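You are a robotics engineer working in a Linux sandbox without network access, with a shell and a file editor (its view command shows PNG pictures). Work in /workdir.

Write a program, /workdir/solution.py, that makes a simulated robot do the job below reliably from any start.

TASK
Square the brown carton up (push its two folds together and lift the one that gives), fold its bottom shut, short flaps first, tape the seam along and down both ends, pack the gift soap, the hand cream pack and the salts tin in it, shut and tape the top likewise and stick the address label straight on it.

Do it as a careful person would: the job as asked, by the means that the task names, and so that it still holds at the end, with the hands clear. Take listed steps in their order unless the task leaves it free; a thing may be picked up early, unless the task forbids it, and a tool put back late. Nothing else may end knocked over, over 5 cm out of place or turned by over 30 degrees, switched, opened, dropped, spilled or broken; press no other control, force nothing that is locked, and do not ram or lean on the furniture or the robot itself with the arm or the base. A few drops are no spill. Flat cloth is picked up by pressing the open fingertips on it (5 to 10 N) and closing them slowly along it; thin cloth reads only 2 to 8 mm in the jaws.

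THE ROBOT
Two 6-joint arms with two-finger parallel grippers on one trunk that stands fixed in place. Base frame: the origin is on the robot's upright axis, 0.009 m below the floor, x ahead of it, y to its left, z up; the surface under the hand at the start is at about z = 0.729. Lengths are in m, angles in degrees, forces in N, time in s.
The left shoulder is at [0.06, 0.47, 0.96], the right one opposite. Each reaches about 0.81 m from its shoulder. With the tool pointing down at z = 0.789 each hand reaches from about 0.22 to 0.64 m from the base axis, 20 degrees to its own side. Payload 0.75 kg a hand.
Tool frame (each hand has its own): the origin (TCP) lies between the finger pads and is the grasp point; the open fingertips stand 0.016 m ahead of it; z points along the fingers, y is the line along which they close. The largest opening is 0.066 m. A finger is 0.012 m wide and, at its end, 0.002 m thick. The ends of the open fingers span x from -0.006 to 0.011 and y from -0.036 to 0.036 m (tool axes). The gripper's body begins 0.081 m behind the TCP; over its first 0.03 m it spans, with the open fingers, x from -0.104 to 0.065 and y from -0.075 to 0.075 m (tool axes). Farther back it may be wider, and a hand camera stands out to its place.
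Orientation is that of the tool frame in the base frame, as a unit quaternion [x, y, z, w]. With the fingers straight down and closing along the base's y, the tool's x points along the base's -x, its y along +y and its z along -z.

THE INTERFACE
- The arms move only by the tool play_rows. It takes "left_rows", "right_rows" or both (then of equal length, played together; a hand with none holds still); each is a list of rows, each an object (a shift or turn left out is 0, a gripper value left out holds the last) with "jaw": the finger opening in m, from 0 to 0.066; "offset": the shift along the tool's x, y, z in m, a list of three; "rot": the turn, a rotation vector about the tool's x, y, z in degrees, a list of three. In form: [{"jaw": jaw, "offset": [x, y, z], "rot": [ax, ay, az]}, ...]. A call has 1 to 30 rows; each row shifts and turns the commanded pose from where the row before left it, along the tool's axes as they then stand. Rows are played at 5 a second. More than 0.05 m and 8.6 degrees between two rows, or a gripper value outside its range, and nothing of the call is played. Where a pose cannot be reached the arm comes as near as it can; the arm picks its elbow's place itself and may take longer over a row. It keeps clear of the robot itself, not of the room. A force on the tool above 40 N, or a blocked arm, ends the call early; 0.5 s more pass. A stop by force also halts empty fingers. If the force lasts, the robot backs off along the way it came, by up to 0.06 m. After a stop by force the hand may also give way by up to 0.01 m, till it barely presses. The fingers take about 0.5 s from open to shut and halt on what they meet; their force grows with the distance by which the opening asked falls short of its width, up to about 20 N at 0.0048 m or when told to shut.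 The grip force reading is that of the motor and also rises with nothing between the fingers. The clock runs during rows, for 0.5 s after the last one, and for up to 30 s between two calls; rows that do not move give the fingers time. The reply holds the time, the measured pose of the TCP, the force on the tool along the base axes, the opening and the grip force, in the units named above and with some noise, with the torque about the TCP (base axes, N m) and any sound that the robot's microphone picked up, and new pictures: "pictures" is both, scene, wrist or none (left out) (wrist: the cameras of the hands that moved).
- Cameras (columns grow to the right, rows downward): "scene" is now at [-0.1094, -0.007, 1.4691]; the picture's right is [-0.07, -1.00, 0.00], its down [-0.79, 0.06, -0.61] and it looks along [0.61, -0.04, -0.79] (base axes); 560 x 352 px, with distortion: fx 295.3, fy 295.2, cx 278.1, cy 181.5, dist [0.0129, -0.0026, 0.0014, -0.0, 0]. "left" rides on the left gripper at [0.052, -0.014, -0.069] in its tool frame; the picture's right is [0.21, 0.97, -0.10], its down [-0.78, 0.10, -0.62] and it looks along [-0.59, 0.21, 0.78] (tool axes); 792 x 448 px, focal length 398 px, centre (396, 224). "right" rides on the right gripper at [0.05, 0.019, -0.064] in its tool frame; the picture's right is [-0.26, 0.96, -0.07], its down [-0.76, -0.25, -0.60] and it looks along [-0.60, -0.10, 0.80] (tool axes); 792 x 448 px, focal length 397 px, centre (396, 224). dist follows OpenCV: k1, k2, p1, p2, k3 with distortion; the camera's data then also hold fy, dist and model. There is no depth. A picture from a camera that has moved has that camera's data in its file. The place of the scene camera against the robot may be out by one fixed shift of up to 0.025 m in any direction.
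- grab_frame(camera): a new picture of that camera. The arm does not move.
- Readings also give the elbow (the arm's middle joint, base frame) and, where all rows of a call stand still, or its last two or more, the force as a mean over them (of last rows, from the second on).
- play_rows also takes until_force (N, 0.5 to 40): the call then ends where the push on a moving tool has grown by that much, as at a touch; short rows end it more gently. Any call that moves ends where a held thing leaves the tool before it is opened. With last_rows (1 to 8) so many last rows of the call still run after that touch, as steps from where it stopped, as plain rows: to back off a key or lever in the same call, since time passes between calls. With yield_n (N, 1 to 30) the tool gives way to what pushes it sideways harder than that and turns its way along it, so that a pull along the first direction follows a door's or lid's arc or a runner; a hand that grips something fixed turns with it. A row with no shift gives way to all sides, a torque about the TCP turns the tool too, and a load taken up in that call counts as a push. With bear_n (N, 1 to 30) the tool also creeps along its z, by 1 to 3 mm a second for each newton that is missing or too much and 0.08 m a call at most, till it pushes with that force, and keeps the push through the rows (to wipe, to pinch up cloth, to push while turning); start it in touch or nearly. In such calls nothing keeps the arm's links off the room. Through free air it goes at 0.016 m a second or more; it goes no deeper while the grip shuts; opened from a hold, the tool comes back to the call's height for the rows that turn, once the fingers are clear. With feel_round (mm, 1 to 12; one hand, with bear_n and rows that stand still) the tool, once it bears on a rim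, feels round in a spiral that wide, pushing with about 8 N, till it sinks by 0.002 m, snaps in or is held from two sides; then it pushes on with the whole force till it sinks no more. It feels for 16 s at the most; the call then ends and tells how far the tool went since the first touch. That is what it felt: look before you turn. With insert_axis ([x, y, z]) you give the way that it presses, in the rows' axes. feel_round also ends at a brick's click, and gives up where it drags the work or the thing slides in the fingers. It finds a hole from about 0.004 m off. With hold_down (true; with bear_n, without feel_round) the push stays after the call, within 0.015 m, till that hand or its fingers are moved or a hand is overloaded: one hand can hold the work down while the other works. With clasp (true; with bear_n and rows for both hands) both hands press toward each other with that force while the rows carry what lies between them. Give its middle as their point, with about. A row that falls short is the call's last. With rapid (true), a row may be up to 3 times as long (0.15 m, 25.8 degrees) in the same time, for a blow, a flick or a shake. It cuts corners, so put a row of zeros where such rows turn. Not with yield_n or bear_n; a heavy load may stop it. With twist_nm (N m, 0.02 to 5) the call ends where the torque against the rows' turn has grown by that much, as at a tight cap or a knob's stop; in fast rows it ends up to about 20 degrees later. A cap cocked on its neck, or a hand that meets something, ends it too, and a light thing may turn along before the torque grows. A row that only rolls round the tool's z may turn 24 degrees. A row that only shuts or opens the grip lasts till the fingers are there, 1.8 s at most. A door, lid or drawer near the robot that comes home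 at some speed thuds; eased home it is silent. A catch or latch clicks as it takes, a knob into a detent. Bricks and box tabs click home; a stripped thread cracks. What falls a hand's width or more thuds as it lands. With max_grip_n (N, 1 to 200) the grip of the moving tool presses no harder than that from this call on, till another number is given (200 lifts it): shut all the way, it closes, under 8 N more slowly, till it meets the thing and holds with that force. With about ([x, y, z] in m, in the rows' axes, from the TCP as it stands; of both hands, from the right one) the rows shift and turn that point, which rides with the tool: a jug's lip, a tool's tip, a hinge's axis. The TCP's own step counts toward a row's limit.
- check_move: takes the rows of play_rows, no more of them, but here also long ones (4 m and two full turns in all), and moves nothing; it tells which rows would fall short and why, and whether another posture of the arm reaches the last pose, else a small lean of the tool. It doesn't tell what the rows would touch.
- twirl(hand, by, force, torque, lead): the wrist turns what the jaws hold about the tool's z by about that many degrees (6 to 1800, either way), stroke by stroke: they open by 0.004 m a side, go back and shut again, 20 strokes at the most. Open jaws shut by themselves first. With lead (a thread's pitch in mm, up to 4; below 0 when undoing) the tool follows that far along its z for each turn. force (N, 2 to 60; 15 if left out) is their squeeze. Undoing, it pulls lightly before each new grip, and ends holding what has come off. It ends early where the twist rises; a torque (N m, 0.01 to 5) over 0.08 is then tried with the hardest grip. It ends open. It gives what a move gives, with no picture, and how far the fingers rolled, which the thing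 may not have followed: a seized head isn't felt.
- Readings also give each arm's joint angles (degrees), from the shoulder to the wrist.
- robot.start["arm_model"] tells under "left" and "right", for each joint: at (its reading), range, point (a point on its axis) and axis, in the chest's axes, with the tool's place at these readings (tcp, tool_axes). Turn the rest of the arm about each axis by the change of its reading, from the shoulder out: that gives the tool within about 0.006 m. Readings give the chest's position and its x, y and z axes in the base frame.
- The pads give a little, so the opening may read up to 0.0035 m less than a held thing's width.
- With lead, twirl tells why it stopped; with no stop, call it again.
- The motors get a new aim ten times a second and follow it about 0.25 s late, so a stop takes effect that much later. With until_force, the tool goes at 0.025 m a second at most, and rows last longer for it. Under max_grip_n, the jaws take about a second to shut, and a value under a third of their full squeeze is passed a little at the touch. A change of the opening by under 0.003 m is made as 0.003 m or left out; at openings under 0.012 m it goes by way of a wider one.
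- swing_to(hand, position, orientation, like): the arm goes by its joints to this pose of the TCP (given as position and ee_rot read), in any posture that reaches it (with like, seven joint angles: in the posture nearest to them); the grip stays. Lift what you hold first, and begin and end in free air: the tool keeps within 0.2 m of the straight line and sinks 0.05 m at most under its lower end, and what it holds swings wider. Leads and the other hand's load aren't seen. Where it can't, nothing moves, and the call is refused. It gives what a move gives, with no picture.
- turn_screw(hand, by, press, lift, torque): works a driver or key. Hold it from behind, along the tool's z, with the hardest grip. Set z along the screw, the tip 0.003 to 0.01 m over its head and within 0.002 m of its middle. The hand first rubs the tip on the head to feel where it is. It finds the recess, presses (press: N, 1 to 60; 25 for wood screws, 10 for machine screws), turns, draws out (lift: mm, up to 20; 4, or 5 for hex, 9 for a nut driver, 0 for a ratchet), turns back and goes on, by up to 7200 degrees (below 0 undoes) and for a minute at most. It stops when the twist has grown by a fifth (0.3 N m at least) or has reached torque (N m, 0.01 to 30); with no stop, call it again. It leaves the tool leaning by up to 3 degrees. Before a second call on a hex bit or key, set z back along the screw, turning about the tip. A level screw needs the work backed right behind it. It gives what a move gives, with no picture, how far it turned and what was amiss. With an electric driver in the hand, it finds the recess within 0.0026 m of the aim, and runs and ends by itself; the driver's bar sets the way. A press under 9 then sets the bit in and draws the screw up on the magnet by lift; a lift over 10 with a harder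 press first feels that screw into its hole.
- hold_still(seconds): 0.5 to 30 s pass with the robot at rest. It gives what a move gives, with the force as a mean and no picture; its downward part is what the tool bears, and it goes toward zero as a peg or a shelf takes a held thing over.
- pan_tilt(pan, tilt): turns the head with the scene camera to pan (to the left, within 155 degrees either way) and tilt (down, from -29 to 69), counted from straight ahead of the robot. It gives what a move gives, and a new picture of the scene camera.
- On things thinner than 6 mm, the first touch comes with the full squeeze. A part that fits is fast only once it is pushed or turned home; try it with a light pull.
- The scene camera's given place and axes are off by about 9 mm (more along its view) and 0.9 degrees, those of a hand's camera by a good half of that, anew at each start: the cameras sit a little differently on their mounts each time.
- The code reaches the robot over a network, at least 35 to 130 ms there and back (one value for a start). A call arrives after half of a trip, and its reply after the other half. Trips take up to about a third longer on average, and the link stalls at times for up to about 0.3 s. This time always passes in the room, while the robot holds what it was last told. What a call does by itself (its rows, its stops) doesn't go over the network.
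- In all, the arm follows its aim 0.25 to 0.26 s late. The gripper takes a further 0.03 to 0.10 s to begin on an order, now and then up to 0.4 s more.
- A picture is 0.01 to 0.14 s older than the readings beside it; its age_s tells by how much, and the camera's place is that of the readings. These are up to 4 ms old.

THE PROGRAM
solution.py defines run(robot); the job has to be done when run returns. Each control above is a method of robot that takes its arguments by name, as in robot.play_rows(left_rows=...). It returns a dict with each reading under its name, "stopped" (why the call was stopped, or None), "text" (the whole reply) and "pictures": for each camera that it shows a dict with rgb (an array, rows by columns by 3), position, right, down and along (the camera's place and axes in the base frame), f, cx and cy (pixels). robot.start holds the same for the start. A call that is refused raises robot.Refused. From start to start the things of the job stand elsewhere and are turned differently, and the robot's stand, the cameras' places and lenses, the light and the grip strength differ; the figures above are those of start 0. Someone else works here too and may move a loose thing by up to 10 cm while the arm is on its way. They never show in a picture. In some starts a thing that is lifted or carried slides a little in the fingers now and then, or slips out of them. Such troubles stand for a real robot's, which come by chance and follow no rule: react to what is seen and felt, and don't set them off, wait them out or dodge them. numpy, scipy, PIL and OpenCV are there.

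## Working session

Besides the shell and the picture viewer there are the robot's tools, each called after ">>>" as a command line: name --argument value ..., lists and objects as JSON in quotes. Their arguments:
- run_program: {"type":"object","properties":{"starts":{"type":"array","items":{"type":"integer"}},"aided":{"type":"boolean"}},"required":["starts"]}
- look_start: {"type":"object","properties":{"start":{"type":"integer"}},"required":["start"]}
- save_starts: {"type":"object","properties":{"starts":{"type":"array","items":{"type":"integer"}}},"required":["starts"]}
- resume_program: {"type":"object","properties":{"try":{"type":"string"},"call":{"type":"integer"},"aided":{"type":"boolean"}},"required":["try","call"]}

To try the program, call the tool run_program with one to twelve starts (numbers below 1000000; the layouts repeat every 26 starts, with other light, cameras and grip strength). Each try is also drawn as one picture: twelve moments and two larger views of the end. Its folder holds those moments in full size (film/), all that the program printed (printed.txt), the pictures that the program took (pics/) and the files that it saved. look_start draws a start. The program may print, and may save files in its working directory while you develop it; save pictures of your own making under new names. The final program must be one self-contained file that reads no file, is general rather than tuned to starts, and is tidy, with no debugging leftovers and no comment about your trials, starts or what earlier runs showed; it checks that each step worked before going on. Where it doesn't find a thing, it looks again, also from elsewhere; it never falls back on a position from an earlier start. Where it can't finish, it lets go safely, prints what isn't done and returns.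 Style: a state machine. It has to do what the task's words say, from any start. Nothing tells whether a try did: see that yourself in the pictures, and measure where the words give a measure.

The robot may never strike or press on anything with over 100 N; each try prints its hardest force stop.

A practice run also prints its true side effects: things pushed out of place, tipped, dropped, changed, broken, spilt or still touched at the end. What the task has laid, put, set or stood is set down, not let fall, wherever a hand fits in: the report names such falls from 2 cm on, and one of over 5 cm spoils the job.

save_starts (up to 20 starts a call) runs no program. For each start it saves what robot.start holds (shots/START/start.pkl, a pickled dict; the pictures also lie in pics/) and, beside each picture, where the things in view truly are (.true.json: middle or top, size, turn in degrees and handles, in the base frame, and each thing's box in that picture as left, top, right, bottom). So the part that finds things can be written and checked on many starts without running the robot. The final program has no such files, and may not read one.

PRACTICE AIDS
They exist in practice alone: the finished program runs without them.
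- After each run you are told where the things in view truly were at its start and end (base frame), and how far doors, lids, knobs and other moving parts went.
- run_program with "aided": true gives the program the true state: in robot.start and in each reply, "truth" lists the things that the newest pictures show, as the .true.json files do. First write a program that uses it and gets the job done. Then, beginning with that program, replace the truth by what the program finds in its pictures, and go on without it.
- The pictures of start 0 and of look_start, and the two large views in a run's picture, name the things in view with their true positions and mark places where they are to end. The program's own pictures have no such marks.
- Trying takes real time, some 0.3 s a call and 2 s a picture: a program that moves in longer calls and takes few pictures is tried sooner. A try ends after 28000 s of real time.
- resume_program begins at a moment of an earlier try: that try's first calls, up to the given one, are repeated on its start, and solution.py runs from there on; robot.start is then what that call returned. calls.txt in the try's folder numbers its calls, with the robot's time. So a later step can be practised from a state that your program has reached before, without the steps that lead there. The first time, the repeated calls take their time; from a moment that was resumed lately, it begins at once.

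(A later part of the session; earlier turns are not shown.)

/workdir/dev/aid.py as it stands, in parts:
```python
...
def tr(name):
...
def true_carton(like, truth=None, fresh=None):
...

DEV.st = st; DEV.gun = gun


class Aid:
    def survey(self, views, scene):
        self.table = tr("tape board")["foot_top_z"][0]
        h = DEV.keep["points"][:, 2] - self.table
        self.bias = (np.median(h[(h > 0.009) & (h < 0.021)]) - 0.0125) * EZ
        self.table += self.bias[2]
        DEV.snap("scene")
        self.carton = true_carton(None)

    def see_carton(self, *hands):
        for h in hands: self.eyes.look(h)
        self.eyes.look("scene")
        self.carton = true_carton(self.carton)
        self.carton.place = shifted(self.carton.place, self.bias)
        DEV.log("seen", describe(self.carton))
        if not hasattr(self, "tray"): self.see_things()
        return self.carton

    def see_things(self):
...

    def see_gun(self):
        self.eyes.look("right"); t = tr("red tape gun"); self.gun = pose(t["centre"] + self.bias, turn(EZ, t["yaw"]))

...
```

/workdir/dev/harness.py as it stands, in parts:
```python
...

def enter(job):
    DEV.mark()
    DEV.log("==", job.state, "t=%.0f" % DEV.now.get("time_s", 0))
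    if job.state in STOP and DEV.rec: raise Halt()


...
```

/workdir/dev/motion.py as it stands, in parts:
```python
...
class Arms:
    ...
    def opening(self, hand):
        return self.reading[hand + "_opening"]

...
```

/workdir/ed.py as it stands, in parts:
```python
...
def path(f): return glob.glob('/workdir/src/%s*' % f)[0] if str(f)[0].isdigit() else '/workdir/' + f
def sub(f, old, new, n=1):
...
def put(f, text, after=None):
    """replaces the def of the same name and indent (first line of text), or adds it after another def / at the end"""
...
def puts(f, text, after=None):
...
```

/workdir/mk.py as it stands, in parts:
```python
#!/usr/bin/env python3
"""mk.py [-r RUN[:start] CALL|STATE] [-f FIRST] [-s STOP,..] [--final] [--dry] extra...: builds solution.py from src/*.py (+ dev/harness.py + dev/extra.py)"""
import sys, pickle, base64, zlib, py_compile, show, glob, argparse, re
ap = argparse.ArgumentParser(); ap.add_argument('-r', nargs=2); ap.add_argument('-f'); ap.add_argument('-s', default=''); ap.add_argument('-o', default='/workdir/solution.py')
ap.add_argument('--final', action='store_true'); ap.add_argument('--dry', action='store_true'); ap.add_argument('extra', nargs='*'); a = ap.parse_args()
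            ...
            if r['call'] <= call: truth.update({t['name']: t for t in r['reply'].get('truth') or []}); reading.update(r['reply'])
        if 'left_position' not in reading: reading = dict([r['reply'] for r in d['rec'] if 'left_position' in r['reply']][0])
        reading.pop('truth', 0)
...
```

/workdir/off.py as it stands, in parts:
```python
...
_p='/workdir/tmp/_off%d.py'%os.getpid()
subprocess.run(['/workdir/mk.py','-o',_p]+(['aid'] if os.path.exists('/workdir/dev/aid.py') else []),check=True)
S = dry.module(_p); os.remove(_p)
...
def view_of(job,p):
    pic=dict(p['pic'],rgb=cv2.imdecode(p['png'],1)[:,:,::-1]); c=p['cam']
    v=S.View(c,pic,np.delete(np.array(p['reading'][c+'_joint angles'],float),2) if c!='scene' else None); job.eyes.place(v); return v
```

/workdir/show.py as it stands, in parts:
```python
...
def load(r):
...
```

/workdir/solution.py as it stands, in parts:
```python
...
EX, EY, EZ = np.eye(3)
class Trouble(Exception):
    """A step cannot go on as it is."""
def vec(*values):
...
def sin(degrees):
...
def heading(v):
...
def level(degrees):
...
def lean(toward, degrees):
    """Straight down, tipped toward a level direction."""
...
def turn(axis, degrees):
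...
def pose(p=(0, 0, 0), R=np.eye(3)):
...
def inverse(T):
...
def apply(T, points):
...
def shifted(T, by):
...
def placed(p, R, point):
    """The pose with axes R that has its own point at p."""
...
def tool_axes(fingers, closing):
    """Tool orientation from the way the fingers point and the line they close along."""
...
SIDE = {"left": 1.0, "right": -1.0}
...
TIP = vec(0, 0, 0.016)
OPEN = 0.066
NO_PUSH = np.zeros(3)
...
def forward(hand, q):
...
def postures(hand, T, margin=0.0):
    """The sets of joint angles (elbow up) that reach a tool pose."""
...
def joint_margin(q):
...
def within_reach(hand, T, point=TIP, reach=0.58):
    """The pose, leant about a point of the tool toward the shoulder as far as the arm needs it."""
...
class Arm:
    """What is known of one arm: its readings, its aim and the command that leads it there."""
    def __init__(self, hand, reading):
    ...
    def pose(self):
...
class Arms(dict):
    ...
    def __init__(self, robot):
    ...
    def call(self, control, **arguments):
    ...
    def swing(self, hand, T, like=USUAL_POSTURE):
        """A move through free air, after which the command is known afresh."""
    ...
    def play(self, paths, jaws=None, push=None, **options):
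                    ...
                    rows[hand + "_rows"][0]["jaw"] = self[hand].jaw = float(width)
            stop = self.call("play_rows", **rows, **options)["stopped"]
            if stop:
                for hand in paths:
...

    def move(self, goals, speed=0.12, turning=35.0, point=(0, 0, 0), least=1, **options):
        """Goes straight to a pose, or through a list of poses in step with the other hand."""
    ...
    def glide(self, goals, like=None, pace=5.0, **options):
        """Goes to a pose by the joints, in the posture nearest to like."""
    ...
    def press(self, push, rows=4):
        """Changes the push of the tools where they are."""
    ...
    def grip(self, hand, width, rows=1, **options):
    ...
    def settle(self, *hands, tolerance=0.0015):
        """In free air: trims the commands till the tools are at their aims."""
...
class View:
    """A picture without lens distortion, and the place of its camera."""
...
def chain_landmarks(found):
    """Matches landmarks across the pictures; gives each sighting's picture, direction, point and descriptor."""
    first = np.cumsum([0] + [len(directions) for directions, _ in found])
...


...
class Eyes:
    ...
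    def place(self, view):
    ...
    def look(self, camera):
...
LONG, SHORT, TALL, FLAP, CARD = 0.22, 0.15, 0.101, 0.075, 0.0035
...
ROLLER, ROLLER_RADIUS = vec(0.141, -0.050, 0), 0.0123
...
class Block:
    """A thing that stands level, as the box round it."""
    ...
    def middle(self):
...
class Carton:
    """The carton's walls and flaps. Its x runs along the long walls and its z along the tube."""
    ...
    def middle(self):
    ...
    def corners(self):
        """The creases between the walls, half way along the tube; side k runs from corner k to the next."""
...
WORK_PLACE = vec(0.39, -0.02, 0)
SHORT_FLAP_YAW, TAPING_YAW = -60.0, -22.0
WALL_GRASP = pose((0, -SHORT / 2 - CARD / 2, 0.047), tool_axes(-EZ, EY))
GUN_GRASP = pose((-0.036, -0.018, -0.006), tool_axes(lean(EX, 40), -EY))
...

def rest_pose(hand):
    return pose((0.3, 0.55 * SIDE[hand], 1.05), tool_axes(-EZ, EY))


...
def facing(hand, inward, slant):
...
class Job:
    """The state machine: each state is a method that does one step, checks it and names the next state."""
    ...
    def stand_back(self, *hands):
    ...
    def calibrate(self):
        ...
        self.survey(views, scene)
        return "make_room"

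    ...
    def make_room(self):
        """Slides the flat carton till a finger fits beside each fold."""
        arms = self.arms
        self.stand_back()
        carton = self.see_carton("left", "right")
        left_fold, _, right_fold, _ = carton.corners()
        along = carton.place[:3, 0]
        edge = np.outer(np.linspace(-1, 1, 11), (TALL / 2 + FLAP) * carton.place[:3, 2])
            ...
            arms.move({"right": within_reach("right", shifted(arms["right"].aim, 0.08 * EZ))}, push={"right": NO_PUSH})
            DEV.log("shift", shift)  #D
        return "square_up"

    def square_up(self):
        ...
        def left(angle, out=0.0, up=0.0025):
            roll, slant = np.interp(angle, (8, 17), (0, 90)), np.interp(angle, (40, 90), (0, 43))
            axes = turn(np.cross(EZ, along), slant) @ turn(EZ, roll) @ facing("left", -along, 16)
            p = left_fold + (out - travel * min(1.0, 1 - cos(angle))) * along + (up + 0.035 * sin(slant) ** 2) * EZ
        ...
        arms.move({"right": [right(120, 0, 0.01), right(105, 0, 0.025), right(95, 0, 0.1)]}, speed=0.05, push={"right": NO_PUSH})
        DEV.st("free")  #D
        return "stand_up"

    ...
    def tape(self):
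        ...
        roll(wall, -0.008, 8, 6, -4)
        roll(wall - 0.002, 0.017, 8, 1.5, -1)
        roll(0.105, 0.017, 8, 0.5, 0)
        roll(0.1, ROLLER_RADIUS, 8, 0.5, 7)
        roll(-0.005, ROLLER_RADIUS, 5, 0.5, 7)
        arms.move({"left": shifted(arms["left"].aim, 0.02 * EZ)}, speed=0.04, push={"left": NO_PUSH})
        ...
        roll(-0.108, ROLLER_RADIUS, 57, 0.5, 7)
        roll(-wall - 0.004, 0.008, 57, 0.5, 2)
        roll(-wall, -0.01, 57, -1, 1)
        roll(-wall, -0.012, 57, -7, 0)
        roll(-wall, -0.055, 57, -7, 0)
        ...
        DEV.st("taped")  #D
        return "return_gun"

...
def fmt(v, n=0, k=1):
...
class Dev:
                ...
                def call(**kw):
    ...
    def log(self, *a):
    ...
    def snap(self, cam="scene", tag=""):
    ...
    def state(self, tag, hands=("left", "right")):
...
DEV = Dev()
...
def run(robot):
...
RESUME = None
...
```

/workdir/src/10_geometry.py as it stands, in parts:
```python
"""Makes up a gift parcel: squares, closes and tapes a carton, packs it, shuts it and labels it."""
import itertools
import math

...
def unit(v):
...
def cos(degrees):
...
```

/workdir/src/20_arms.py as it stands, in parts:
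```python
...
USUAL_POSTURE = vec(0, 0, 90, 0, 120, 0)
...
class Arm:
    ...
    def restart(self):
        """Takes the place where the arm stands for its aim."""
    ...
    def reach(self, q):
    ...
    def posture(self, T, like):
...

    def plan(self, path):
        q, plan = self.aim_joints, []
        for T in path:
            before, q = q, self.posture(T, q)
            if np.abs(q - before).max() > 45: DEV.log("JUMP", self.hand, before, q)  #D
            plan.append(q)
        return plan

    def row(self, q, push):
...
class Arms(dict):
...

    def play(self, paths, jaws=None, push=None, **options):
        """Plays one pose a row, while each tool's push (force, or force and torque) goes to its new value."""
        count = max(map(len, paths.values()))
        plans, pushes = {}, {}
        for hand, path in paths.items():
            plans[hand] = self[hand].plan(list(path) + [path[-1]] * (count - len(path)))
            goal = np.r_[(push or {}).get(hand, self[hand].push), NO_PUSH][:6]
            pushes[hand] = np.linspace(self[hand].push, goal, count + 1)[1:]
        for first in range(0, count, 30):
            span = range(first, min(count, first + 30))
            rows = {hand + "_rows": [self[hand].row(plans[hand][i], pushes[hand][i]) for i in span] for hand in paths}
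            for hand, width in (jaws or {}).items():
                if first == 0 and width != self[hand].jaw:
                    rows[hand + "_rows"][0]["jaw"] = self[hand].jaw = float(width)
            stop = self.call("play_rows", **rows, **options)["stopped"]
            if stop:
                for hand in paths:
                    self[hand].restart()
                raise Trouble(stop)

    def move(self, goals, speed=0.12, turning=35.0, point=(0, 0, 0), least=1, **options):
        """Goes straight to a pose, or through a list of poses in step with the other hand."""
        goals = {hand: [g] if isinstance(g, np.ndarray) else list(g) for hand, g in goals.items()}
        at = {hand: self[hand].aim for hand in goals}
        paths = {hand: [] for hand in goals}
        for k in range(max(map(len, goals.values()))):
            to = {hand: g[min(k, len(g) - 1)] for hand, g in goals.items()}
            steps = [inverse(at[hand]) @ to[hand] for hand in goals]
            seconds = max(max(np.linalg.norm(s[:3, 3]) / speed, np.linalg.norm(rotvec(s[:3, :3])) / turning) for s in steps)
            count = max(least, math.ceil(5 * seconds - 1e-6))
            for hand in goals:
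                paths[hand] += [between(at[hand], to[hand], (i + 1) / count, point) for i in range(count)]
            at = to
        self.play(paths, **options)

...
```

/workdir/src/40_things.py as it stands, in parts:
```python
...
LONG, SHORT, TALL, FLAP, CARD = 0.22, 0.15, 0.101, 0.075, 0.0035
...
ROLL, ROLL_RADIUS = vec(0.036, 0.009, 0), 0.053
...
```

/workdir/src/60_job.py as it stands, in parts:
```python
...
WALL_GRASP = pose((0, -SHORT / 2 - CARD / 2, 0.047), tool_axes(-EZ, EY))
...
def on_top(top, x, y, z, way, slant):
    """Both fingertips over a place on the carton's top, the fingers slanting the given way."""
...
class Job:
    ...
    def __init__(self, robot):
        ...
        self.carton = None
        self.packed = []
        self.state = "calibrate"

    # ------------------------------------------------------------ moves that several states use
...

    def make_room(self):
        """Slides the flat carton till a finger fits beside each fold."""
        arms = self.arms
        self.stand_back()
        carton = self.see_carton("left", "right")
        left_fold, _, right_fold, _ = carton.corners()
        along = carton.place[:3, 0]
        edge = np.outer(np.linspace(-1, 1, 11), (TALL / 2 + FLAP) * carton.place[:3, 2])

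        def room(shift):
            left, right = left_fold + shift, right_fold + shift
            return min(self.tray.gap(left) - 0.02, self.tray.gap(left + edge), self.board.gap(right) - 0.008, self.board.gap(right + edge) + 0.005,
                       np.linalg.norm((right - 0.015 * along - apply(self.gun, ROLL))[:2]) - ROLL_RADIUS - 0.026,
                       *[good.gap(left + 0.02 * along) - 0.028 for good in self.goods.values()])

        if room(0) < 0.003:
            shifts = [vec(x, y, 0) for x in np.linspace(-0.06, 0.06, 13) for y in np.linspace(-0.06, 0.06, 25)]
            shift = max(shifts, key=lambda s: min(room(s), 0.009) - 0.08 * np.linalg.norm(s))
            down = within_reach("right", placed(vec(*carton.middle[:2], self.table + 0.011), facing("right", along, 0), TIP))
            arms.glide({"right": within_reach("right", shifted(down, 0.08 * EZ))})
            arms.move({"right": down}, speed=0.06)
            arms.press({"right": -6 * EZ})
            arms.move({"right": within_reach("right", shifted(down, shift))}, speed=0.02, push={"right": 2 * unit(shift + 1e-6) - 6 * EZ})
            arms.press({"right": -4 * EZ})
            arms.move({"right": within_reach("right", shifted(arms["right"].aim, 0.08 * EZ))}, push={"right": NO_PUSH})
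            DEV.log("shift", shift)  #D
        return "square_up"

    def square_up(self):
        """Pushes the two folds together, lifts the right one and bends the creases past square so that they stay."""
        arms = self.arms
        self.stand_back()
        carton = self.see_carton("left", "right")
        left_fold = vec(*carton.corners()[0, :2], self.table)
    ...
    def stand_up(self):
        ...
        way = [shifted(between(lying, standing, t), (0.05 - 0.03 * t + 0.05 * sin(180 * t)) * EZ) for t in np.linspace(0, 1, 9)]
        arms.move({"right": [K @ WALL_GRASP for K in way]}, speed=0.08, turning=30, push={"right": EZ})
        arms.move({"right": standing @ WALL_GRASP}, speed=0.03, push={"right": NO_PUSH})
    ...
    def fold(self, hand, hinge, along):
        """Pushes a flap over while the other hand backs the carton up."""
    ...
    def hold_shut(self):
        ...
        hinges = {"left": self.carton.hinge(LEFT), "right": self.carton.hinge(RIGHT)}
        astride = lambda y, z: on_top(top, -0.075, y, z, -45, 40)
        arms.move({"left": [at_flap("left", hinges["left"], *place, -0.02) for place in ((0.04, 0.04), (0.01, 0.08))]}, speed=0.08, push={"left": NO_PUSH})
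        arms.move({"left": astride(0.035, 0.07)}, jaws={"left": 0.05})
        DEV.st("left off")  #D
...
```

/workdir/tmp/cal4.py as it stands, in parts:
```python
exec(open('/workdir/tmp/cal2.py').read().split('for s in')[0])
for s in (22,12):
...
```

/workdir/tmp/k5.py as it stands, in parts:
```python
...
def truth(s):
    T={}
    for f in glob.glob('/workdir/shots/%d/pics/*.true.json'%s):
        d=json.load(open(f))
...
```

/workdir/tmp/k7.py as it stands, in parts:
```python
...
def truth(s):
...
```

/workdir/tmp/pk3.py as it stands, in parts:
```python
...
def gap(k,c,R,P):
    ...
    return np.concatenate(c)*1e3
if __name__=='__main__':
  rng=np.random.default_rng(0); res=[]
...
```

```bash
cd /workdir
./py - <<'E'
from ed import *
sub(60,'''turn(EZ, roll) @ facing("left", -along, 16)''','''turn(EZ, roll) @ facing("left", -along, np.interp(angle, (17, 40), (16, 2)))''')
sub(60,'''            DEV.log("shift", shift)  #D
''','''            carton.place = shifted(carton.place, shift)
            DEV.log("shift", shift)  #D
''')
sub(60,'''        DEV.st("free")  #D
''','''        carton.angle = 92.0
        carton.place = shifted(carton.place, left_fold - travel * along + CARD * EZ - carton.corners()[0])
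        DEV.st("free")  #D
''')
sub(60,'''        arms = self.arms
        grasp = self.gun @ GUN_GRASP
''','''        arms = self.arms
        self.stand_back("right")
        self.see_carton("left", "right")
        grasp = self.gun @ GUN_GRASP
''')
sub(60,'''        roll(wall - 0.002, 0.017, 8, 1.5, -1)
        roll(0.105, 0.017, 8, 0.5, 0)
        roll(0.1, ROLLER_RADIUS, 8, 0.5, 7)
''','''        roll(wall + 0.002, 0.02, 8, 0, 0)
        roll(0.102, 0.019, 8, 0, 0)
        arms.settle("right", tolerance=0.003)
        roll(0.102, ROLLER_RADIUS, 8, 0.5, 7)
''')
sub(60,'''        roll(-wall - 0.004, 0.008, 57, 0.5, 2)
        roll(-wall, -0.01, 57, -1, 1)
''','''        roll(-wall - 0.01, 0.014, 57, 0, 0)
        roll(-wall - 0.006, -0.012, 57, 0, 0)
        arms.settle("right", tolerance=0.003)
''')
sub(20,'''            stop = self.call("play_rows", **rows, **options)["stopped"]
''','''            reply = self.call("play_rows", **rows, **options)
            stop = reply["stopped"] or next((key for key in reply if "out of reach" in key), None)
''')
sub(60,'''

def rest_pose''','''# For each of the goods: where the hand lets it go in the carton, which way the fingers slant and how much.
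BERTHS = {"salts tin": (-0.068, -0.036, -128, 35), "gift soap": (0.05, -0.03, -58, 30), "hand cream pack": (-0.013, -0.026, -61, 26)}


def rest_pose''')
puts(60,'''
    def turn_over(self):
        """Clasps the long walls and rolls the carton onto its bottom: the left hand turns it, the right one is the pivot."""
        arms = self.arms
        self.stand_back()
        carton = self.see_carton("left", "right")
        across = carton.place[:3, 1]
        start = carton.middle - 0.015 * EZ
        end = PACKING_PLACE + (self.table + TALL / 2 + CARD + 0.015) * EZ
        high = vec(*end[:2], self.table + 0.185)

        def clasp(middle, gap, dip, roll):
            poses = {}
            for hand, slant, spun in (("left", dip, roll), ("right", 28, 180)):
                out = SIDE[hand] * across
                axes = turn(np.cross(out, EZ), slant) @ turn(across, spun) @ tool_axes(-out, np.cross(EZ, out))
                poses[hand] = placed(middle + (SHORT / 2 + CARD + gap + 0.007 * sin(slant)) * out, axes, TIP)
            return poses

        arms.glide(clasp(start + 0.1 * EZ, 0.04, 30, 0), like={"right": PIVOT_POSTURE})
        arms.move(clasp(start, 0.012, 30, 0), speed=0.08, jaws={"left": OPEN, "right": 0.0})
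        arms.settle("left", "right")
        arms.move(clasp(start, -0.001, 30, 0), speed=0.02)
        arms.press({hand: -SIDE[hand] * 11 * across for hand in SIDE}, rows=6)
        DEV.st("clasp"); DEV.state("")  #D
        arms.move(clasp(start + 0.02 * EZ, -0.001, 25, 0), speed=0.04)
        arms.move(clasp(high, -0.001, 0, 0), speed=0.05)
        DEV.st("lift"); DEV.state("")  #D
        for roll in (-90, -180):
            arms.move(clasp(high, -0.001, 0, roll), turning=30)
            DEV.st("roll")  #D
        arms.move(clasp(end + 0.02 * EZ, -0.001, 26, -180), speed=0.05)
        DEV.st("low"); DEV.state("")  #D
        arms.move(clasp(end - 0.006 * EZ, -0.001, 26, -180), speed=0.03)
        arms.press(dict.fromkeys(SIDE, NO_PUSH), rows=6)
        DEV.st("down"); DEV.state("")  #D
        arms.move(clasp(end + 0.02 * EZ, 0.025, 26, -180), speed=0.05)
        arms.move(clasp(end + 0.16 * EZ, 0.07, 30, -180), jaws={"right": OPEN})
        self.carton = Carton(pose(end - 0.015 * EZ, carton.place[:3, :3]), 180 - carton.angle)
        DEV.st("turned")  #D
        return "pack"

    def pack(self):
        """Puts the next of the goods in. The hand slants so that its body passes between the flaps."""
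        arms = self.arms
        name = next(name for name in BERTHS if name not in self.packed)
        x, y, way, slant = BERTHS[name]
        self.stand_back()
        carton = self.see_carton("left", "right")
        good = self.see_good(name)
        grasp = self.grasp_of(name, slant)
        arms.glide({"left": within_reach("left", shifted(grasp, 0.12 * EZ))})
        arms.move({"left": shifted(grasp, 0.03 * EZ)}, speed=0.08)
        arms.settle("left")
        arms.move({"left": grasp}, speed=0.03)
        arms.grip("left", 0.0, rows=3, max_grip_n=GOODS_GRIP)
        DEV.good(name, "shut")  #D
        arms.move({"left": [shifted(grasp, 0.03 * EZ), within_reach("left", shifted(grasp, 0.2 * EZ))]}, speed=0.08, push={"left": EZ})
        DEV.good(name, "up")  #D
        axes = carton.place[:3, :3] @ tool_axes(lean(level(way), slant), level(way + 90))
        floor = pose((*carton.middle[:2], self.table + 2 * CARD + good.size[2] + 0.002), carton.place[:3, :3])
        at = lambda share, up: pose(apply(floor, (share * x, y, up)), axes)
        arms.glide({"left": within_reach("left", at(0.6, 0.2))})
        arms.move({"left": [at(0.7, 0.14), at(0.85, 0.09), at(0.95, 0.045)]}, speed=0.06)
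        arms.settle("left", tolerance=0.002)
        DEV.good(name, "in"); DEV.st("")  #D
        arms.move({"left": at(1, 0.002)}, speed=0.03, push={"left": NO_PUSH})
        DEV.good(name, "down"); DEV.st(""); DEV.state("", ["left"])  #D
        arms.grip("left", min(OPEN, arms["left"].opening + 0.012), rows=2)
        arms.move({"left": [at(1, 0.03), at(0.85, 0.09), within_reach("left", at(0.6, 0.19))]}, speed=0.07)
        arms.grip("left", OPEN, max_grip_n=200)
        DEV.good(name, "left"); DEV.st("")  #D
        self.packed.append(name)
        return "pack" if len(self.packed) < len(BERTHS) else "fold_short_flaps"

    def grasp_of(self, name, slant):
        """The grasp near the top of one of the goods that is best to reach and keeps the fingers off the others."""
        good, options = self.goods[name], []
        others = [other for other_name, other in self.goods.items() if other is not good and other_name not in self.packed]
        round_one = name == "salts tin"
        for way in heading(good.place[:, 0]) + np.arange(0, 360, 15 if round_one else 180):
            p = good.middle + (good.size[2] / 2 + 0.002) * EZ + (-0.006 if round_one else 0.008) * level(way)
            T = pose(p, tool_axes(lean(level(way), slant), level(way + 90)))
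            room = min([other.gap(apply(T, [TIP + 0.04 * EY, TIP - 0.04 * EY])) for other in others] + [0.015])
            options += [(min(joint_margin(q), abs(q[4]), 45) + 2000 * room - 0.05 * abs(q[5]), T) for q in postures("left", T, 3)]
        if not options:
            raise Trouble(f"the {name} is out of reach")
        return max(options, key=lambda option: option[0])[1]
''',after='return_gun')
sub(60,'''    def turn_over(''','''    # ------------------------------------------------------------ packing

    def turn_over(''')
sub(60,'''SHORT_FLAP_YAW, TAPING''','''PACKING_PLACE = vec(0.40, -0.01, 0)
PIVOT_POSTURE = vec(50, 0, 140, 0, -30, 0)
GOODS_GRIP = 8.0
SHORT_FLAP_YAW, TAPING''')
sub('dev/aid.py','''        self.eyes.look("scene")
        self.carton = true_carton(self.carton)
''','''        self.eyes.look("scene")
        if globals().get("DRY"): return self.carton
        self.carton = true_carton(self.carton)
''')
sub('dev/aid.py','''        self.carton = true_carton(None)
''','''        self.carton = true_carton(None)
        self.see_things()
''')
sub('dev/aid.py','''    def see_gun(self):''','''    def see_good(self, name):
        self.eyes.look("scene"); t = tr(name)
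        self.goods[name] = Block(t["centre"] + self.bias, t.get("yaw", 0), t["size"])
        return self.goods[name]

    def see_gun(self):''')
sub('dev/aid.py','''DEV.st = st; DEV.gun = gun
''','''def good(name, tag):
    job = DEV.job; DEV.snap("left", tag); t = tr(name); a = job.arms["left"]; c = t["centre"] + job.bias
    DEV.log(name[:5], tag, "hand", fmt(apply(inverse(a.pose), c), 0, 1e3), "box", fmt(apply(inverse(job.carton.place), c)[:2], 0, 1e3), "foot %.0f" % (1e3 * (t["foot_top_z"][0] + job.bias[2] - job.table)), "tilt", t.get("tilt"), "j%.1f" % (a.opening * 1e3))


DEV.st = st; DEV.gun = gun; DEV.good = good
''')
E
cat > dry.py <<'E'
"""dry run of solution.py against a kinematic mock; python dry.py [first last]: all layouts"""
import sys, pickle, numpy as np, show, importlib.util, os, json, glob
def module(path='/workdir/solution.py'):
    spec = importlib.util.spec_from_file_location('S', path); S = importlib.util.module_from_spec(spec); spec.loader.exec_module(S); return S
def truth_of(s):
    out = {}
    for f in glob.glob('/workdir/shots/%d/pics/*.true.json' % s):
        d = json.load(open(f)); out.update({t['name']: t for t in (d if isinstance(d, list) else d.get('things', d))})
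    return out
def main(run=None, call=None, start=19, S=None):
    S = S or module(); S.DEV.__init__(); S.DEV.mark = S.DEV.save = lambda: None
    st = pickle.load(open('/workdir/shots/%d/start.pkl' % start, 'rb')); pics = {c: dict(p, rgb=p['rgb'][:8, :8]) for c, p in st['pictures'].items()}; truth = truth_of(start)
    if run: truth = S.RESUME['truth']; st = {**st, **S.RESUME['reading']}
    else:
        def calibrate(self):
            for h in S.SIDE: self.arms.swing(h, S.rest_pose(h))
            self.bias = np.zeros(3); self.table = S.tr('tape board')['foot_top_z'][0]; self.carton = S.true_carton(None); self.see_things()
            for h in S.SIDE: self.eyes.on_tool[h] = S.inverse(S.Arm(h, st).pose) @ S.View(h, pics[h]).place
            return 'make_room'
        S.Job.calibrate = calibrate
    for k, v in vars(S.Aid).items():
        if not k.startswith('_'): setattr(S.Job, k, v)
    worst = {}
    if not hasattr(S.Arm, 'lead0'): S.Arm.lead0 = S.Arm.row
    def row(a, q, push):
        job = S.DEV.job; d = np.abs(q - a.aim_joints)
        if abs(q[4]) < 12 and d[3] > 7 or d.max() > 25: worst.setdefault((job.state, a.hand[0], 'sing'), '%d:%s' % (S.DEV.calls, S.fmt(q)))
        if S.joint_margin(q) < 5: worst.setdefault((job.state, a.hand[0], 'lim'), '%d:%s' % (S.DEV.calls, S.fmt(q)))
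        return S.Arm.lead0(a, q, push)
    S.Arm.row = row
    class R:
        class Refused(Exception): pass
        start = {**st, 'truth': list(truth.values())}
        now = dict(start)
        def reply(s, **k):
            for h, a in S.DEV.job.arms.items():
                q = a.aim_joints - a.zero; T = S.forward(h, q)
                s.now.update({h + '_position': T[:3, 3].tolist(), h + '_ee_rot': S.Rotation.from_matrix(T[:3, :3]).as_quat().tolist(), h + '_joint angles': np.insert(q, 2, 0).tolist(), h + '_opening': a.jaw})
            return {**s.now, 'stopped': None, 'pictures': {}, **k}
        def swing_to(s, **k): return s.reply()
        def play_rows(s, **k):
            for h in S.SIDE:
                for r in k.get(h + '_rows', []):
                    o, w = r.get('offset', [0, 0, 0]), r.get('rot', [0, 0, 0])
                    if np.linalg.norm(o) > 0.05 or np.linalg.norm(w) > 8.6: raise s.Refused('row too long %s %s' % (o, w))
            return s.reply()
        def grab_frame(s, camera): return s.reply(pictures={camera: pics[camera]})
        def pan_tilt(s, **k): return s.grab_frame('scene')
        def hold_still(s, **k): return s.reply()
    os.chdir('/workdir/tmp'); S.DRY = True
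    import io, contextlib
    with contextlib.redirect_stdout(io.StringIO()): S.run(R())
    bad = [l for l in S.DEV.lines if 'REFUSED' in l or 'TROUBLE' in l]
    if bad or worst or __name__ != '__main__':
        print('dry', start if not run else '', S.DEV.calls, S.DEV.job.state, *['%s %s %s %s;' % (*k, v) for k, v in worst.items()], *[l[-150:] for l in bad[:1]])
if __name__ == '__main__':
    S = module()
    for s in (map(int, sys.argv[1:]) if sys.argv[1:] else range(26)): main(start=s, S=S)
E
./mk.py -s take_label aid && time ./py dry.py
```

```text
dry 0 2 calibrate [2] TROUBLE calibrate:17 TypeError("'NoneType' object is not subscriptable")
dry 1 2 calibrate [2] TROUBLE calibrate:17 TypeError("'NoneType' object is not subscriptable")
dry 2 2 calibrate [2] TROUBLE calibrate:17 TypeError("'NoneType' object is not subscriptable")
dry 3 2 calibrate [2] TROUBLE calibrate:17 TypeError("'NoneType' object is not subscriptable")
dry 4 2 calibrate [2] TROUBLE calibrate:17 TypeError("'NoneType' object is not subscriptable")
dry 5 2 calibrate [2] TROUBLE calibrate:17 TypeError("'NoneType' object is not subscriptable")
dry 6 2 calibrate [2] TROUBLE calibrate:17 TypeError("'NoneType' object is not subscriptable")
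dry 7 2 calibrate [2] TROUBLE calibrate:17 TypeError("'NoneType' object is not subscriptable")
dry 8 2 calibrate [2] TROUBLE calibrate:17 TypeError("'NoneType' object is not subscriptable")
dry 9 2 calibrate [2] TROUBLE calibrate:17 TypeError("'NoneType' object is not subscriptable")
dry 10 2 calibrate [2] TROUBLE calibrate:17 TypeError("'NoneType' object is not subscriptable")
dry 11 2 calibrate [2] TROUBLE calibrate:17 TypeError("'NoneType' object is not subscriptable")
dry 12 2 calibrate [2] TROUBLE calibrate:17 TypeError("'NoneType' object is not subscriptable")
dry 13 2 calibrate [2] TROUBLE calibrate:17 TypeError("'NoneType' object is not subscriptable")
dry 14 2 calibrate [2] TROUBLE calibrate:17 TypeError("'NoneType' object is not subscriptable")
dry 15 2 calibrate [2] TROUBLE calibrate:17 TypeError("'NoneType' object is not subscriptable")
dry 16 2 calibrate [2] TROUBLE calibrate:17 TypeError("'NoneType' object is not subscriptable")
dry 17 2 calibrate [2] TROUBLE calibrate:17 TypeError("'NoneType' object is not subscriptable")
dry 18 2 calibrate [2] TROUBLE calibrate:17 TypeError("'NoneType' object is not subscriptable")
dry 19 2 calibrate [2] TROUBLE calibrate:17 TypeError("'NoneType' object is not subscriptable")
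dry 20 2 calibrate [2] TROUBLE calibrate:17 TypeError("'NoneType' object is not subscriptable")
dry 21 2 calibrate [2] TROUBLE calibrate:17 TypeError("'NoneType' object is not subscriptable")
dry 22 2 calibrate [2] TROUBLE calibrate:17 TypeError("'NoneType' object is not subscriptable")
dry 23 2 calibrate [2] TROUBLE calibrate:17 TypeError("'NoneType' object is not subscriptable")
dry 24 23 square_up square_up l lim 21:37,66,40,-3,67,115; [23] TROUBLE square_up:727 bend:716 move:309 play:280 plan:232 posture:216 Trouble('the left arm cannot reach [0.551 0.107 0.74 ]')
dry 25 2 calibrate [2] TROUBLE calibrate:17 TypeError("'NoneType' object is not subscriptable")
real	0m1.641s
user	0m1.678s
sys	0m0.103s
```

```bash
cd /workdir && head -20 tmp/k7.py | cut -c1-220; ./py - <<'E'
import dry
for s in range(26):
    t=dry.truth_of(s); print(s,[n for n in ('tape board','red tape gun','order tray','gift soap','salts tin','hand cream pack','address label','brown carton') if n not in t],end=' ')
E
```

```text
import sys; sys.path.insert(0,'/workdir')
from off import *
import json,glob
globals().update({k:v for k,v in vars(S).items() if k[0]!='_'})
def truth(s):
    T={}
    for f in glob.glob('/workdir/shots/%d/**/*.true.json'%s,recursive=True):
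        j=json.load(open(f)); T.update({t['name']:t for t in (j if isinstance(j,list) else j.get('things') or list(j.values())[0])})
    if 'brown carton' not in T and 'brown carton inside' in T:
        i=T['brown carton inside']; T['brown carton']=dict(yaw=i['yaw'],centre=i['top']+0.044*level(i['yaw']+90)-0.077*EZ)
    if 'tape board' not in T:
        g=T.get('red tape gun'); l=T.get('address label')
        if g: T['tape board']=dict(yaw=g['yaw']-90,size=[.27,.33],centre=g['centre']+turn(EZ,g['yaw'])@vec(.002,-.075,0))
        elif l: T['tape board']=dict(yaw=l['yaw'],size=[.27,.33],centre=l['centre']+turn(EZ,l['yaw']+90)@vec(-.005,.07,0))
    return T
def dist(p,t):
    q=turn(EZ,-t['yaw'])@(p-t['centre']); return np.linalg.norm(np.maximum(np.abs(q[:2])-np.array(t['size'][:2])/2,0))
if __name__=='__main__':
  for s in range(26):
    T=truth(s); c=T.get('brown carton')
0 ['tape board', 'red tape gun'] 1 ['tape board', 'red tape gun'] 2 ['tape board', 'brown carton'] 3 ['tape board'] 4 ['tape board'] 5 ['tape board', 'red tape gun'] 6 ['tape board'] 7 ['tape board'] 8 ['tape board'] 9 ['tape board'] 10 ['tape board', 'red tape gun'] 11 ['tape board', 'brown carton'] 12 ['tape board'] 13 ['tape board', 'red tape gun'] 14 ['tape board', 'red tape gun'] 15 ['tape board', 'red tape gun'] 16 ['tape board'] 17 ['tape board'] 18 ['tape board'] 19 ['tape board'] 20 ['tape board'] 21 ['tape board'] 22 ['tape board'] 23 ['tape board'] 24 [] 25 ['tape board'] 
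```

```bash
cd /workdir && ./py - <<'E'
from ed import *
sub('dry.py','''    return out
''','''    lv = lambda a: np.array([np.cos(np.radians(a)), np.sin(np.radians(a)), 0]); z = out['order tray']['foot_top_z'][0]
    l = out['address label']; y = (l['yaw'] + 180) % 180 - 90; at = lambda a, b, h: list((np.array(l['centre']) + a * lv(y) + b * lv(y + 90)) * (1, 1, 0) + (0, 0, z + h))
    out.setdefault('red tape gun', dict(name='red tape gun', yaw=y, centre=at(-.0075, .145, .037), size=[.3, .1, .06], handles=[at(-.1, .127, .037)]))
    out.setdefault('tape board', dict(name='tape board', yaw=y, centre=at(-.005, .07, .004), size=[.33, .27, .008], foot_top_z=[z, z + .008]))
    return out
''')
sub('dry.py','''self.carton = S.true_carton(None); self.see_things()''','''self.see_things(); i = S.tr('inside')
            self.carton = S.true_carton(None) if S.tr('back wall') else S.Carton(S.pose(i['top'] + 0.044 * S.level(i['yaw'] + 90) - 0.074 * S.EZ - 0.075 * S.level(i['yaw']), S.turn(S.EZ, i['yaw']) @ S.turn(S.EX, 90)), 2)
            if self.carton.place[1, 0] < 0: print('flipped', start)''')
E
./mk.py -s take_label aid && time ./py dry.py | cut -c1-230
```

```text
dry 0 443 take_label tape l sing 164:54,13,106,33,25,-46;
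dry 1 436 take_label tape l sing 158:54,14,107,35,23,-48;
dry 2 438 take_label stand_up r lim 49:69,55,29,-48,122,59; tape l sing 158:54,13,107,34,24,-47;
dry 3 442 take_label tape l sing 164:54,13,107,34,24,-47; pack l sing 253:7,24,120,-55,12,72;
dry 4 49 stand_up [49] TROUBLE stand_up:756 move:309 play:280 plan:232 posture:216 Trouble('the right arm cannot reach [ 0.361 -0.017  0.974]')
dry 5 438 take_label tape l sing 158:54,14,107,37,22,-49;
dry 6 444 take_label tape l sing 164:54,13,107,34,24,-47;
dry 7 438 take_label tape l sing 158:54,14,107,36,23,-49;
dry 8 440 take_label tape l sing 158:54,14,107,35,23,-48;
dry 9 438 take_label tape l sing 158:54,14,107,36,23,-49;
dry 10 442 take_label square_up l lim 29:36,66,41,4,70,112; tape l sing 164:54,13,107,34,24,-47;
dry 11 49 stand_up [49] TROUBLE stand_up:756 move:309 play:280 plan:232 posture:216 Trouble('the right arm cannot reach [ 0.323 -0.024  0.975]')
dry 12 437 take_label tape l sing 158:54,14,107,37,22,-49;
dry 13 439 take_label tape l sing 159:54,13,107,34,24,-47;
dry 14 440 take_label tape l sing 158:54,13,107,34,24,-47;
dry 15 442 take_label tape l sing 164:54,13,106,33,25,-46; pack l sing 253:11,10,141,-84,11,104;
dry 16 438 take_label tape l sing 158:54,14,107,35,23,-48; pack l sing 249:15,9,135,46,11,-59;
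dry 17 49 stand_up [49] TROUBLE stand_up:756 move:309 play:280 plan:232 posture:216 Trouble('the right arm cannot reach [ 0.33  -0.043  0.979]')
dry 18 438 take_label tape l sing 158:54,13,107,34,24,-47; pack l sing 253:26,29,115,-43,9,53;
dry 19 440 take_label tape l sing 158:54,13,106,34,24,-46;
dry 20 438 take_label tape l sing 158:54,14,108,37,22,-50;
dry 21 444 take_label tape l sing 164:54,13,106,34,24,-46;
dry 22 444 take_label tape l sing 164:54,14,108,37,22,-50; pack l sing 279:17,19,132,27,3,-31;
dry 23 443 take_label tape l sing 165:54,14,107,37,22,-49;
dry 24 23 square_up square_up l lim 21:37,66,40,-3,67,115; [23] TROUBLE square_up:727 bend:716 move:309 play:280 plan:232 posture:216 Trouble('the left arm cannot reach [0.551 0.107 0.74 ]')
dry 25 439 take_label tape l sing 158:54,14,107,35,24,-47;
real	0m54.023s
user	0m53.657s
sys	0m0.401s
```

```bash
cd /workdir && ./py - <<'E'
from ed import *
puts(20,'''
    def plan(self, path):
        """The joint angles from the present aim on through the poses."""
        plan = [self.aim_joints]
        for T in path:
            plan.append(self.posture(T, plan[-1]))
        return np.array(plan)
''')
puts(20,'''
    def play(self, paths, jaws=None, push=None, **options):
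        """Plays one pose a row, or slower where a joint would race, while each tool's push goes to its new value."""
        count = max(map(len, paths.values()))
        plans = {hand: self[hand].plan(list(path) + [path[-1]] * (count - len(path))) for hand, path in paths.items()}
        parts = 1 + np.abs(np.diff(np.hstack(list(plans.values())), axis=0)).max(1).astype(int) // 14
        moments = np.concatenate([k + np.arange(1, n + 1) / n for k, n in enumerate(parts)])
        steps = {}
        for hand, plan in plans.items():
            start, goal = self[hand].push, np.r_[(push or {}).get(hand, self[hand].push), NO_PUSH][:6]
            steps[hand] = [(vec(*[np.interp(t, range(count + 1), q) for q in plan.T]), start + (goal - start) * t / count) for t in moments]
        for first in range(0, len(moments), 30):
            rows = {hand + "_rows": [self[hand].row(*step) for step in steps[hand][first:first + 30]] for hand in paths}
            for hand, width in (jaws or {}).items():
                if width != self[hand].jaw:
                    rows[hand + "_rows"][0]["jaw"] = self[hand].jaw = float(width)
            reply = self.call("play_rows", **rows, **options)
            stop = reply["stopped"] or next((key for key in reply if "out of reach" in key), None)
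            if stop:
                for hand in paths:
                    self[hand].restart()
                raise Trouble(stop)

    def glide(self, goals, like=None, pace=5.0, **options):
        """Goes to a pose by the joints, in the posture nearest to like. Rows cannot lead through a straight wrist."""
        ends = {hand: self[hand].posture(T, (like or {}).get(hand, USUAL_POSTURE)) for hand, T in goals.items()}
        for hand, end in ends.items():
            self[hand].trim = np.zeros(6)
            if np.abs(np.linspace(self[hand].aim_joints[4], end[4])).min() < 12:
                self.swing(hand, goals[hand], end)
        count = max(math.ceil(np.linalg.norm(q - self[hand].aim_joints) / pace) for hand, q in ends.items()) + 1
        self.play({hand: [self[hand].reach(q) for q in np.linspace(self[hand].aim_joints, end, count + 1)[1:]]
                   for hand, end in ends.items()}, **options)
''')
puts(60,'''
    def make_room(self):
        """Slides the flat carton till it lies straight and near, and a finger fits beside each fold."""
        arms = self.arms
        self.stand_back()
        carton = self.see_carton("left", "right")
        yaw = heading(carton.place[:, 0])
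        straight = turn(EZ, np.clip(yaw, 84, 92) - yaw)
        along, half = straight @ carton.place[:3, 0], straight @ (carton.corners()[0] - carton.middle)
        edge = np.outer(np.linspace(-1, 1, 11), (TALL / 2 + FLAP) * np.cross(along, EZ))

        def merit(middle):
            left, right = middle + half, middle - half
            room = min(self.tray.gap(left) - 0.02, self.tray.gap(left + edge), self.board.gap(right) - 0.008, self.board.gap(right + edge) + 0.005,
                       np.linalg.norm((right - 0.015 * along - apply(self.gun, ROLL))[:2]) - ROLL_RADIUS - 0.03,
                       *[good.gap(left + 0.02 * along) - 0.028 for good in self.goods.values()])
            return min(room, 0.009) - 0.08 * np.linalg.norm(middle - carton.middle) - 0.3 * max(0.0, abs(middle[0] - 0.4) - 0.03)

        goal = max((carton.middle + vec(x, y, 0) for x in np.linspace(-0.12, 0.06, 19) for y in np.linspace(-0.06, 0.06, 25)), key=merit)
        DEV.log("shift", goal - carton.middle, yaw, merit(goal), merit(carton.middle))  #D
        if merit(goal) < merit(carton.middle) + 0.004 and 79 < yaw < 97 or self.visits["make_room"] > 2:
            return "square_up"
        down = within_reach("right", placed(vec(*carton.middle[:2], self.table + 0.011), facing("right", carton.place[:3, 0], 0), TIP))
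        slid = within_reach("right", placed(goal, straight, carton.middle) @ down)
        arms.glide({"right": within_reach("right", shifted(down, 0.08 * EZ))})
        arms.move({"right": down}, speed=0.06)
        arms.press({"right": -6 * EZ})
        arms.move({"right": slid}, speed=0.02, turning=8, point=TIP, push={"right": 2 * unit(goal - carton.middle + 1e-6) - 6 * EZ})
        arms.press({"right": -4 * EZ})
        arms.move({"right": within_reach("right", shifted(slid, 0.08 * EZ))}, push={"right": NO_PUSH})
        carton.place = placed(goal, straight, carton.middle) @ carton.place
        return "make_room"
''')
sub(60,'''        self.packed = []
''','''        self.packed = []
        self.visits = collections.Counter()
''')
sub(10,'import itertools\n','import collections\nimport itertools\n')
sub('dev/harness.py','''                enter(job)
''','''                enter(job); job.visits[job.state] += 1
''')
sub(60,'''        arms.glide({"left": within_reach("left", shifted(grasp, 0.12 * EZ))})
        arms.move({"left": shifted(grasp, 0.03 * EZ)}, speed=0.08)
        arms.settle("left")''','''        arms.glide({"left": within_reach("left", shifted(grasp, 0.09 * EZ))})
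        arms.move({"left": shifted(grasp, 0.03 * EZ)}, speed=0.08)
        arms.settle("left")''')
sub(60,'''within_reach("left", shifted(grasp, 0.2 * EZ))]}, speed=0.08, push={"left": EZ})''','''within_reach("left", shifted(grasp, 0.09 * EZ))]}, speed=0.08, push={"left": EZ})''')
sub(60,'''        arms.glide({"left": within_reach("left", at(0.6, 0.2))})
''','''        arms.glide({"left": shifted(at(0, 0.22), 0.25 * EY)})
        arms.glide({"left": within_reach("left", at(0.6, 0.2))})
''')
sub(60,'''            options += [(min(joint_margin(q), abs(q[4]), 45) + 2000 * room - 0.05 * abs(q[5]), T) for q in postures("left", T, 3)]
''','''            for low, high in zip(postures("left", T, 3), postures("left", shifted(T, 0.09 * EZ), 3)):
                options.append((min(joint_margin(low) + 15, abs(low[4]), abs(high[4]), 45) + 2000 * room - 0.05 * abs(low[5]), T))
''')
E
./mk.py -s take_label aid && time ./py dry.py | cut -c1-230
```

```text
dry 4 49 stand_up [49] TROUBLE stand_up:763 move:310 play:278 plan:234 posture:217 Trouble('the right arm cannot reach [ 0.361 -0.017  0.974]')
dry 5 452 take_label tape l sing 418:57,23,109,45,11,-54;
dry 7 450 take_label tape l sing 416:57,23,109,43,12,-52;
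dry 9 452 take_label tape l sing 418:57,23,109,44,12,-52;
dry 11 450 take_label pack l sing 284:12,9,137,-40,11,54; tape l sing 416:57,23,109,43,12,-52;
dry 12 454 take_label tape l sing 420:57,23,109,45,11,-54;
dry 15 452 take_label pack l lim 262:2,35,100,7,75,-170;
dry 16 444 take_label pack l sing 251:15,9,135,46,11,-59;
dry 17 452 take_label tape l sing 418:57,23,109,43,12,-52;
dry 18 452 take_label pack l sing 265:26,29,115,-43,9,53;
dry 20 452 take_label tape l sing 418:57,23,110,45,11,-54;
dry 22 450 take_label pack l sing 284:17,19,132,27,3,-31; tape l sing 416:57,24,110,46,11,-55;
dry 23 454 take_label tape l sing 420:57,23,109,45,11,-54;
real	1m4.572s
user	1m4.630s
sys	0m0.442s
```

```bash
cd /workdir && cat > dq.py <<'E'
"""dq.py layout state hand: joints in a dry run"""
import sys, dry
S=dry.module(); out=[]; p0=S.Arm.posture
def posture(a,T,like):
    q=p0(a,T,like)
    if S.DEV.job.state==sys.argv[2] and a.hand[0]==sys.argv[3] and S.DEV.calls>=int((sys.argv+[0])[4]): out.append((S.DEV.calls,q,T))
    return q
S.Arm.posture=posture; dry.main(start=int(sys.argv[1]),S=S); last=None
for c,q,T in out:
    if last is None or abs(q-last).max()>12: print(c,S.fmt(q),end=' | '); last=q
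print(S.fmt(q)); print(*[l for l in S.DEV.lines if 'shift' in l])
E
./py dq.py 4 stand_up r; ./py dq.py 5 tape l 300; ./py dq.py 22 pack l 275
```

```text
dry 4 49 stand_up [49] TROUBLE stand_up:763 move:310 play:278 plan:234 posture:5 posture:217 Trouble('the right arm cannot reach [ 0.361 -0.017  0.974]')
41 35,-11,107,4,79,-37 | 41 50,36,50,0,94,57 | 41 48,29,58,1,92,44 | 41 46,23,66,1,90,32 | 41 44,17,73,2,88,19 | 41 42,10,81,2,86,6 | 41 40,4,89,3,84,-7 | 41 38,-2,96,3,82,-20 | 41 36,-9,104,4,80,-33 | 45 88,45,61,-59,89,17 | 45 37,-9,105,1,80,-35 | 45 47,2,96,-11,82,-25 | 45 57,13,87,-23,84,-14 | 45 67,23,78,-35,86,-4 | 45 78,34,70,-47,87,7 | 45 88,45,61,-59,89,17 | 46 83,54,66,-73,84,30 | 46 80,60,65,-86,87,34 | 49 78,58,52,-80,98,33 | 49 76,61,36,-72,107,36 | 75,64,26,-69,112,37
[6] shift [0. 0. 0.] 79.3886 0.0090 0.0090
dry 5 452 take_label tape l sing 418:57,23,109,45,11,-54;
417 58,25,109,43,8,-49 | 418 54,23,111,65,14,-79 | 418 49,23,113,75,22,-97 | 418 42,26,108,72,37,-109 | 418 37,33,96,64,51,-112 | 35,40,89,62,57,-116
[6] shift [0.    0.005 0.   ] 79.4485 0.0086 0.0041 [16] shift [0. 0. 0.] 84.0000 0.0090 0.0090
dry 22 450 take_label pack l sing 284:17,19,132,27,3,-31; tape l sing 416:57,24,110,46,11,-55;
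278 36,-10,106,2,80,-37 | 278 50,38,58,15,60,-34 | 278 46,24,72,12,66,-35 | 278 42,10,86,8,72,-36 | 278 38,-3,100,4,78,-36 | 283 17,8,131,6,15,-9 | 283 35,-9,108,2,77,-35 | 283 31,-4,114,3,61,-29 | 283 26,-0,119,4,46,-22 | 283 22,4,125,5,31,-16 | 283 17,8,131,6,15,-9 | 284 17,19,132,27,3,-31 | 285 17,20,132,40,2,-43 | 285 17,21,132,64,2,-67 | 285 17,22,132,102,2,-106 | 285 17,24,132,133,2,-136 | 285 17,25,132,148,3,-151 | 288 17,22,132,83,2,-86 | 288 17,19,132,27,3,-31 | 288 17,16,132,15,6,-18 | 290 28,4,106,25,57,-67 | 290 18,8,129,7,18,-12 | 290 20,7,124,12,28,-26 | 290 23,6,118,16,37,-40 | 290 25,5,112,21,47,-53 | 290 28,4,106,25,57,-67 | 291 53,35,62,15,61,-35 | 291 29,6,103,25,58,-65 | 291 38,16,89,21,59,-54 | 291 46,27,74,17,60,-43 | 292 53,39,71,17,48,-39 | 295 53,48,75,22,36,-45 | 299 53,38,71,17,49,-38 | 53,35,64,15,59,-35
[6] shift [-0.04  0.    0.  ] 97.4986 0.0058 -0.0222 [16] shift [0. 0. 0.] 92.0000 0.0090 0.0090
```

```bash
cd /workdir && ./py - <<'E'
from ed import *
sub(60,'79 < yaw < 97','81 < yaw < 96')
sub(60,'np.clip(yaw, 84, 92)','np.clip(yaw, 86, 91)')
sub(60,'[K @ WALL_GRASP for K in way]','[within_reach("right", K @ WALL_GRASP, reach=0.59) for K in way]')
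sub(60,'on_top(top, -0.075, y, z, -45, 40)','on_top(top, -0.077, y, z, -52, 37)')
sub(60,'jaws={"left": 0.05})','jaws={"left": 0.055})')
sub(60,'PACKING_PLACE = vec(0.40, -0.01, 0)','PACKING_PLACE = vec(0.40, -0.02, 0)')
put(60,'''
    def grasp_of(self, name, slant):
        """The grasp near the top of one of the goods that is best to reach and keeps the fingers off the others."""
        good, options = self.goods[name], []
        others = [other for other_name, other in self.goods.items() if other is not good and other_name not in self.packed]
        tin = name == "salts tin"
        for side, skew in itertools.product(range(0, 360, 30 if tin else 180), (0, -10, 10)):
            way = heading(good.place[:, 0]) + side
            p = good.middle + (good.size[2] / 2 + 0.002) * EZ + (-0.006 if tin else 0.008) * level(way)
            T = pose(p, tool_axes(lean(level(way + skew), slant), level(way + skew + 90)))
            room = min([other.gap(apply(T, [TIP + 0.04 * EY, TIP - 0.04 * EY])) for other in others] + [0.015])
            for low, high in zip(postures("left", T, 4), postures("left", shifted(T, 0.09 * EZ), 4)):
                options.append((min(joint_margin(low) + 25, abs(low[4]), abs(high[4]), 40) + 2000 * room - 0.02 * abs(low[5]) - abs(skew), T))
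        if not options:
            raise Trouble(f"the {name} is out of reach")
        return max(options, key=lambda option: option[0])[1]
''')
E
./mk.py -s take_label aid && time ./py dry.py 4 5 11 15 16 18 22 23 | cut -c1-230; ./mk.py -r 61:1 turn_over -s fold_short_flaps --dry aid
```

```text
dry 15 452 take_label pack l lim 262:2,35,100,7,75,-170;
dry 22 450 take_label pack l sing 284:17,19,132,27,3,-31;
resume runs/061_start1 260
dry  365 fold_short_flaps
real	0m21.590s
user	0m21.656s
sys	0m0.186s
```

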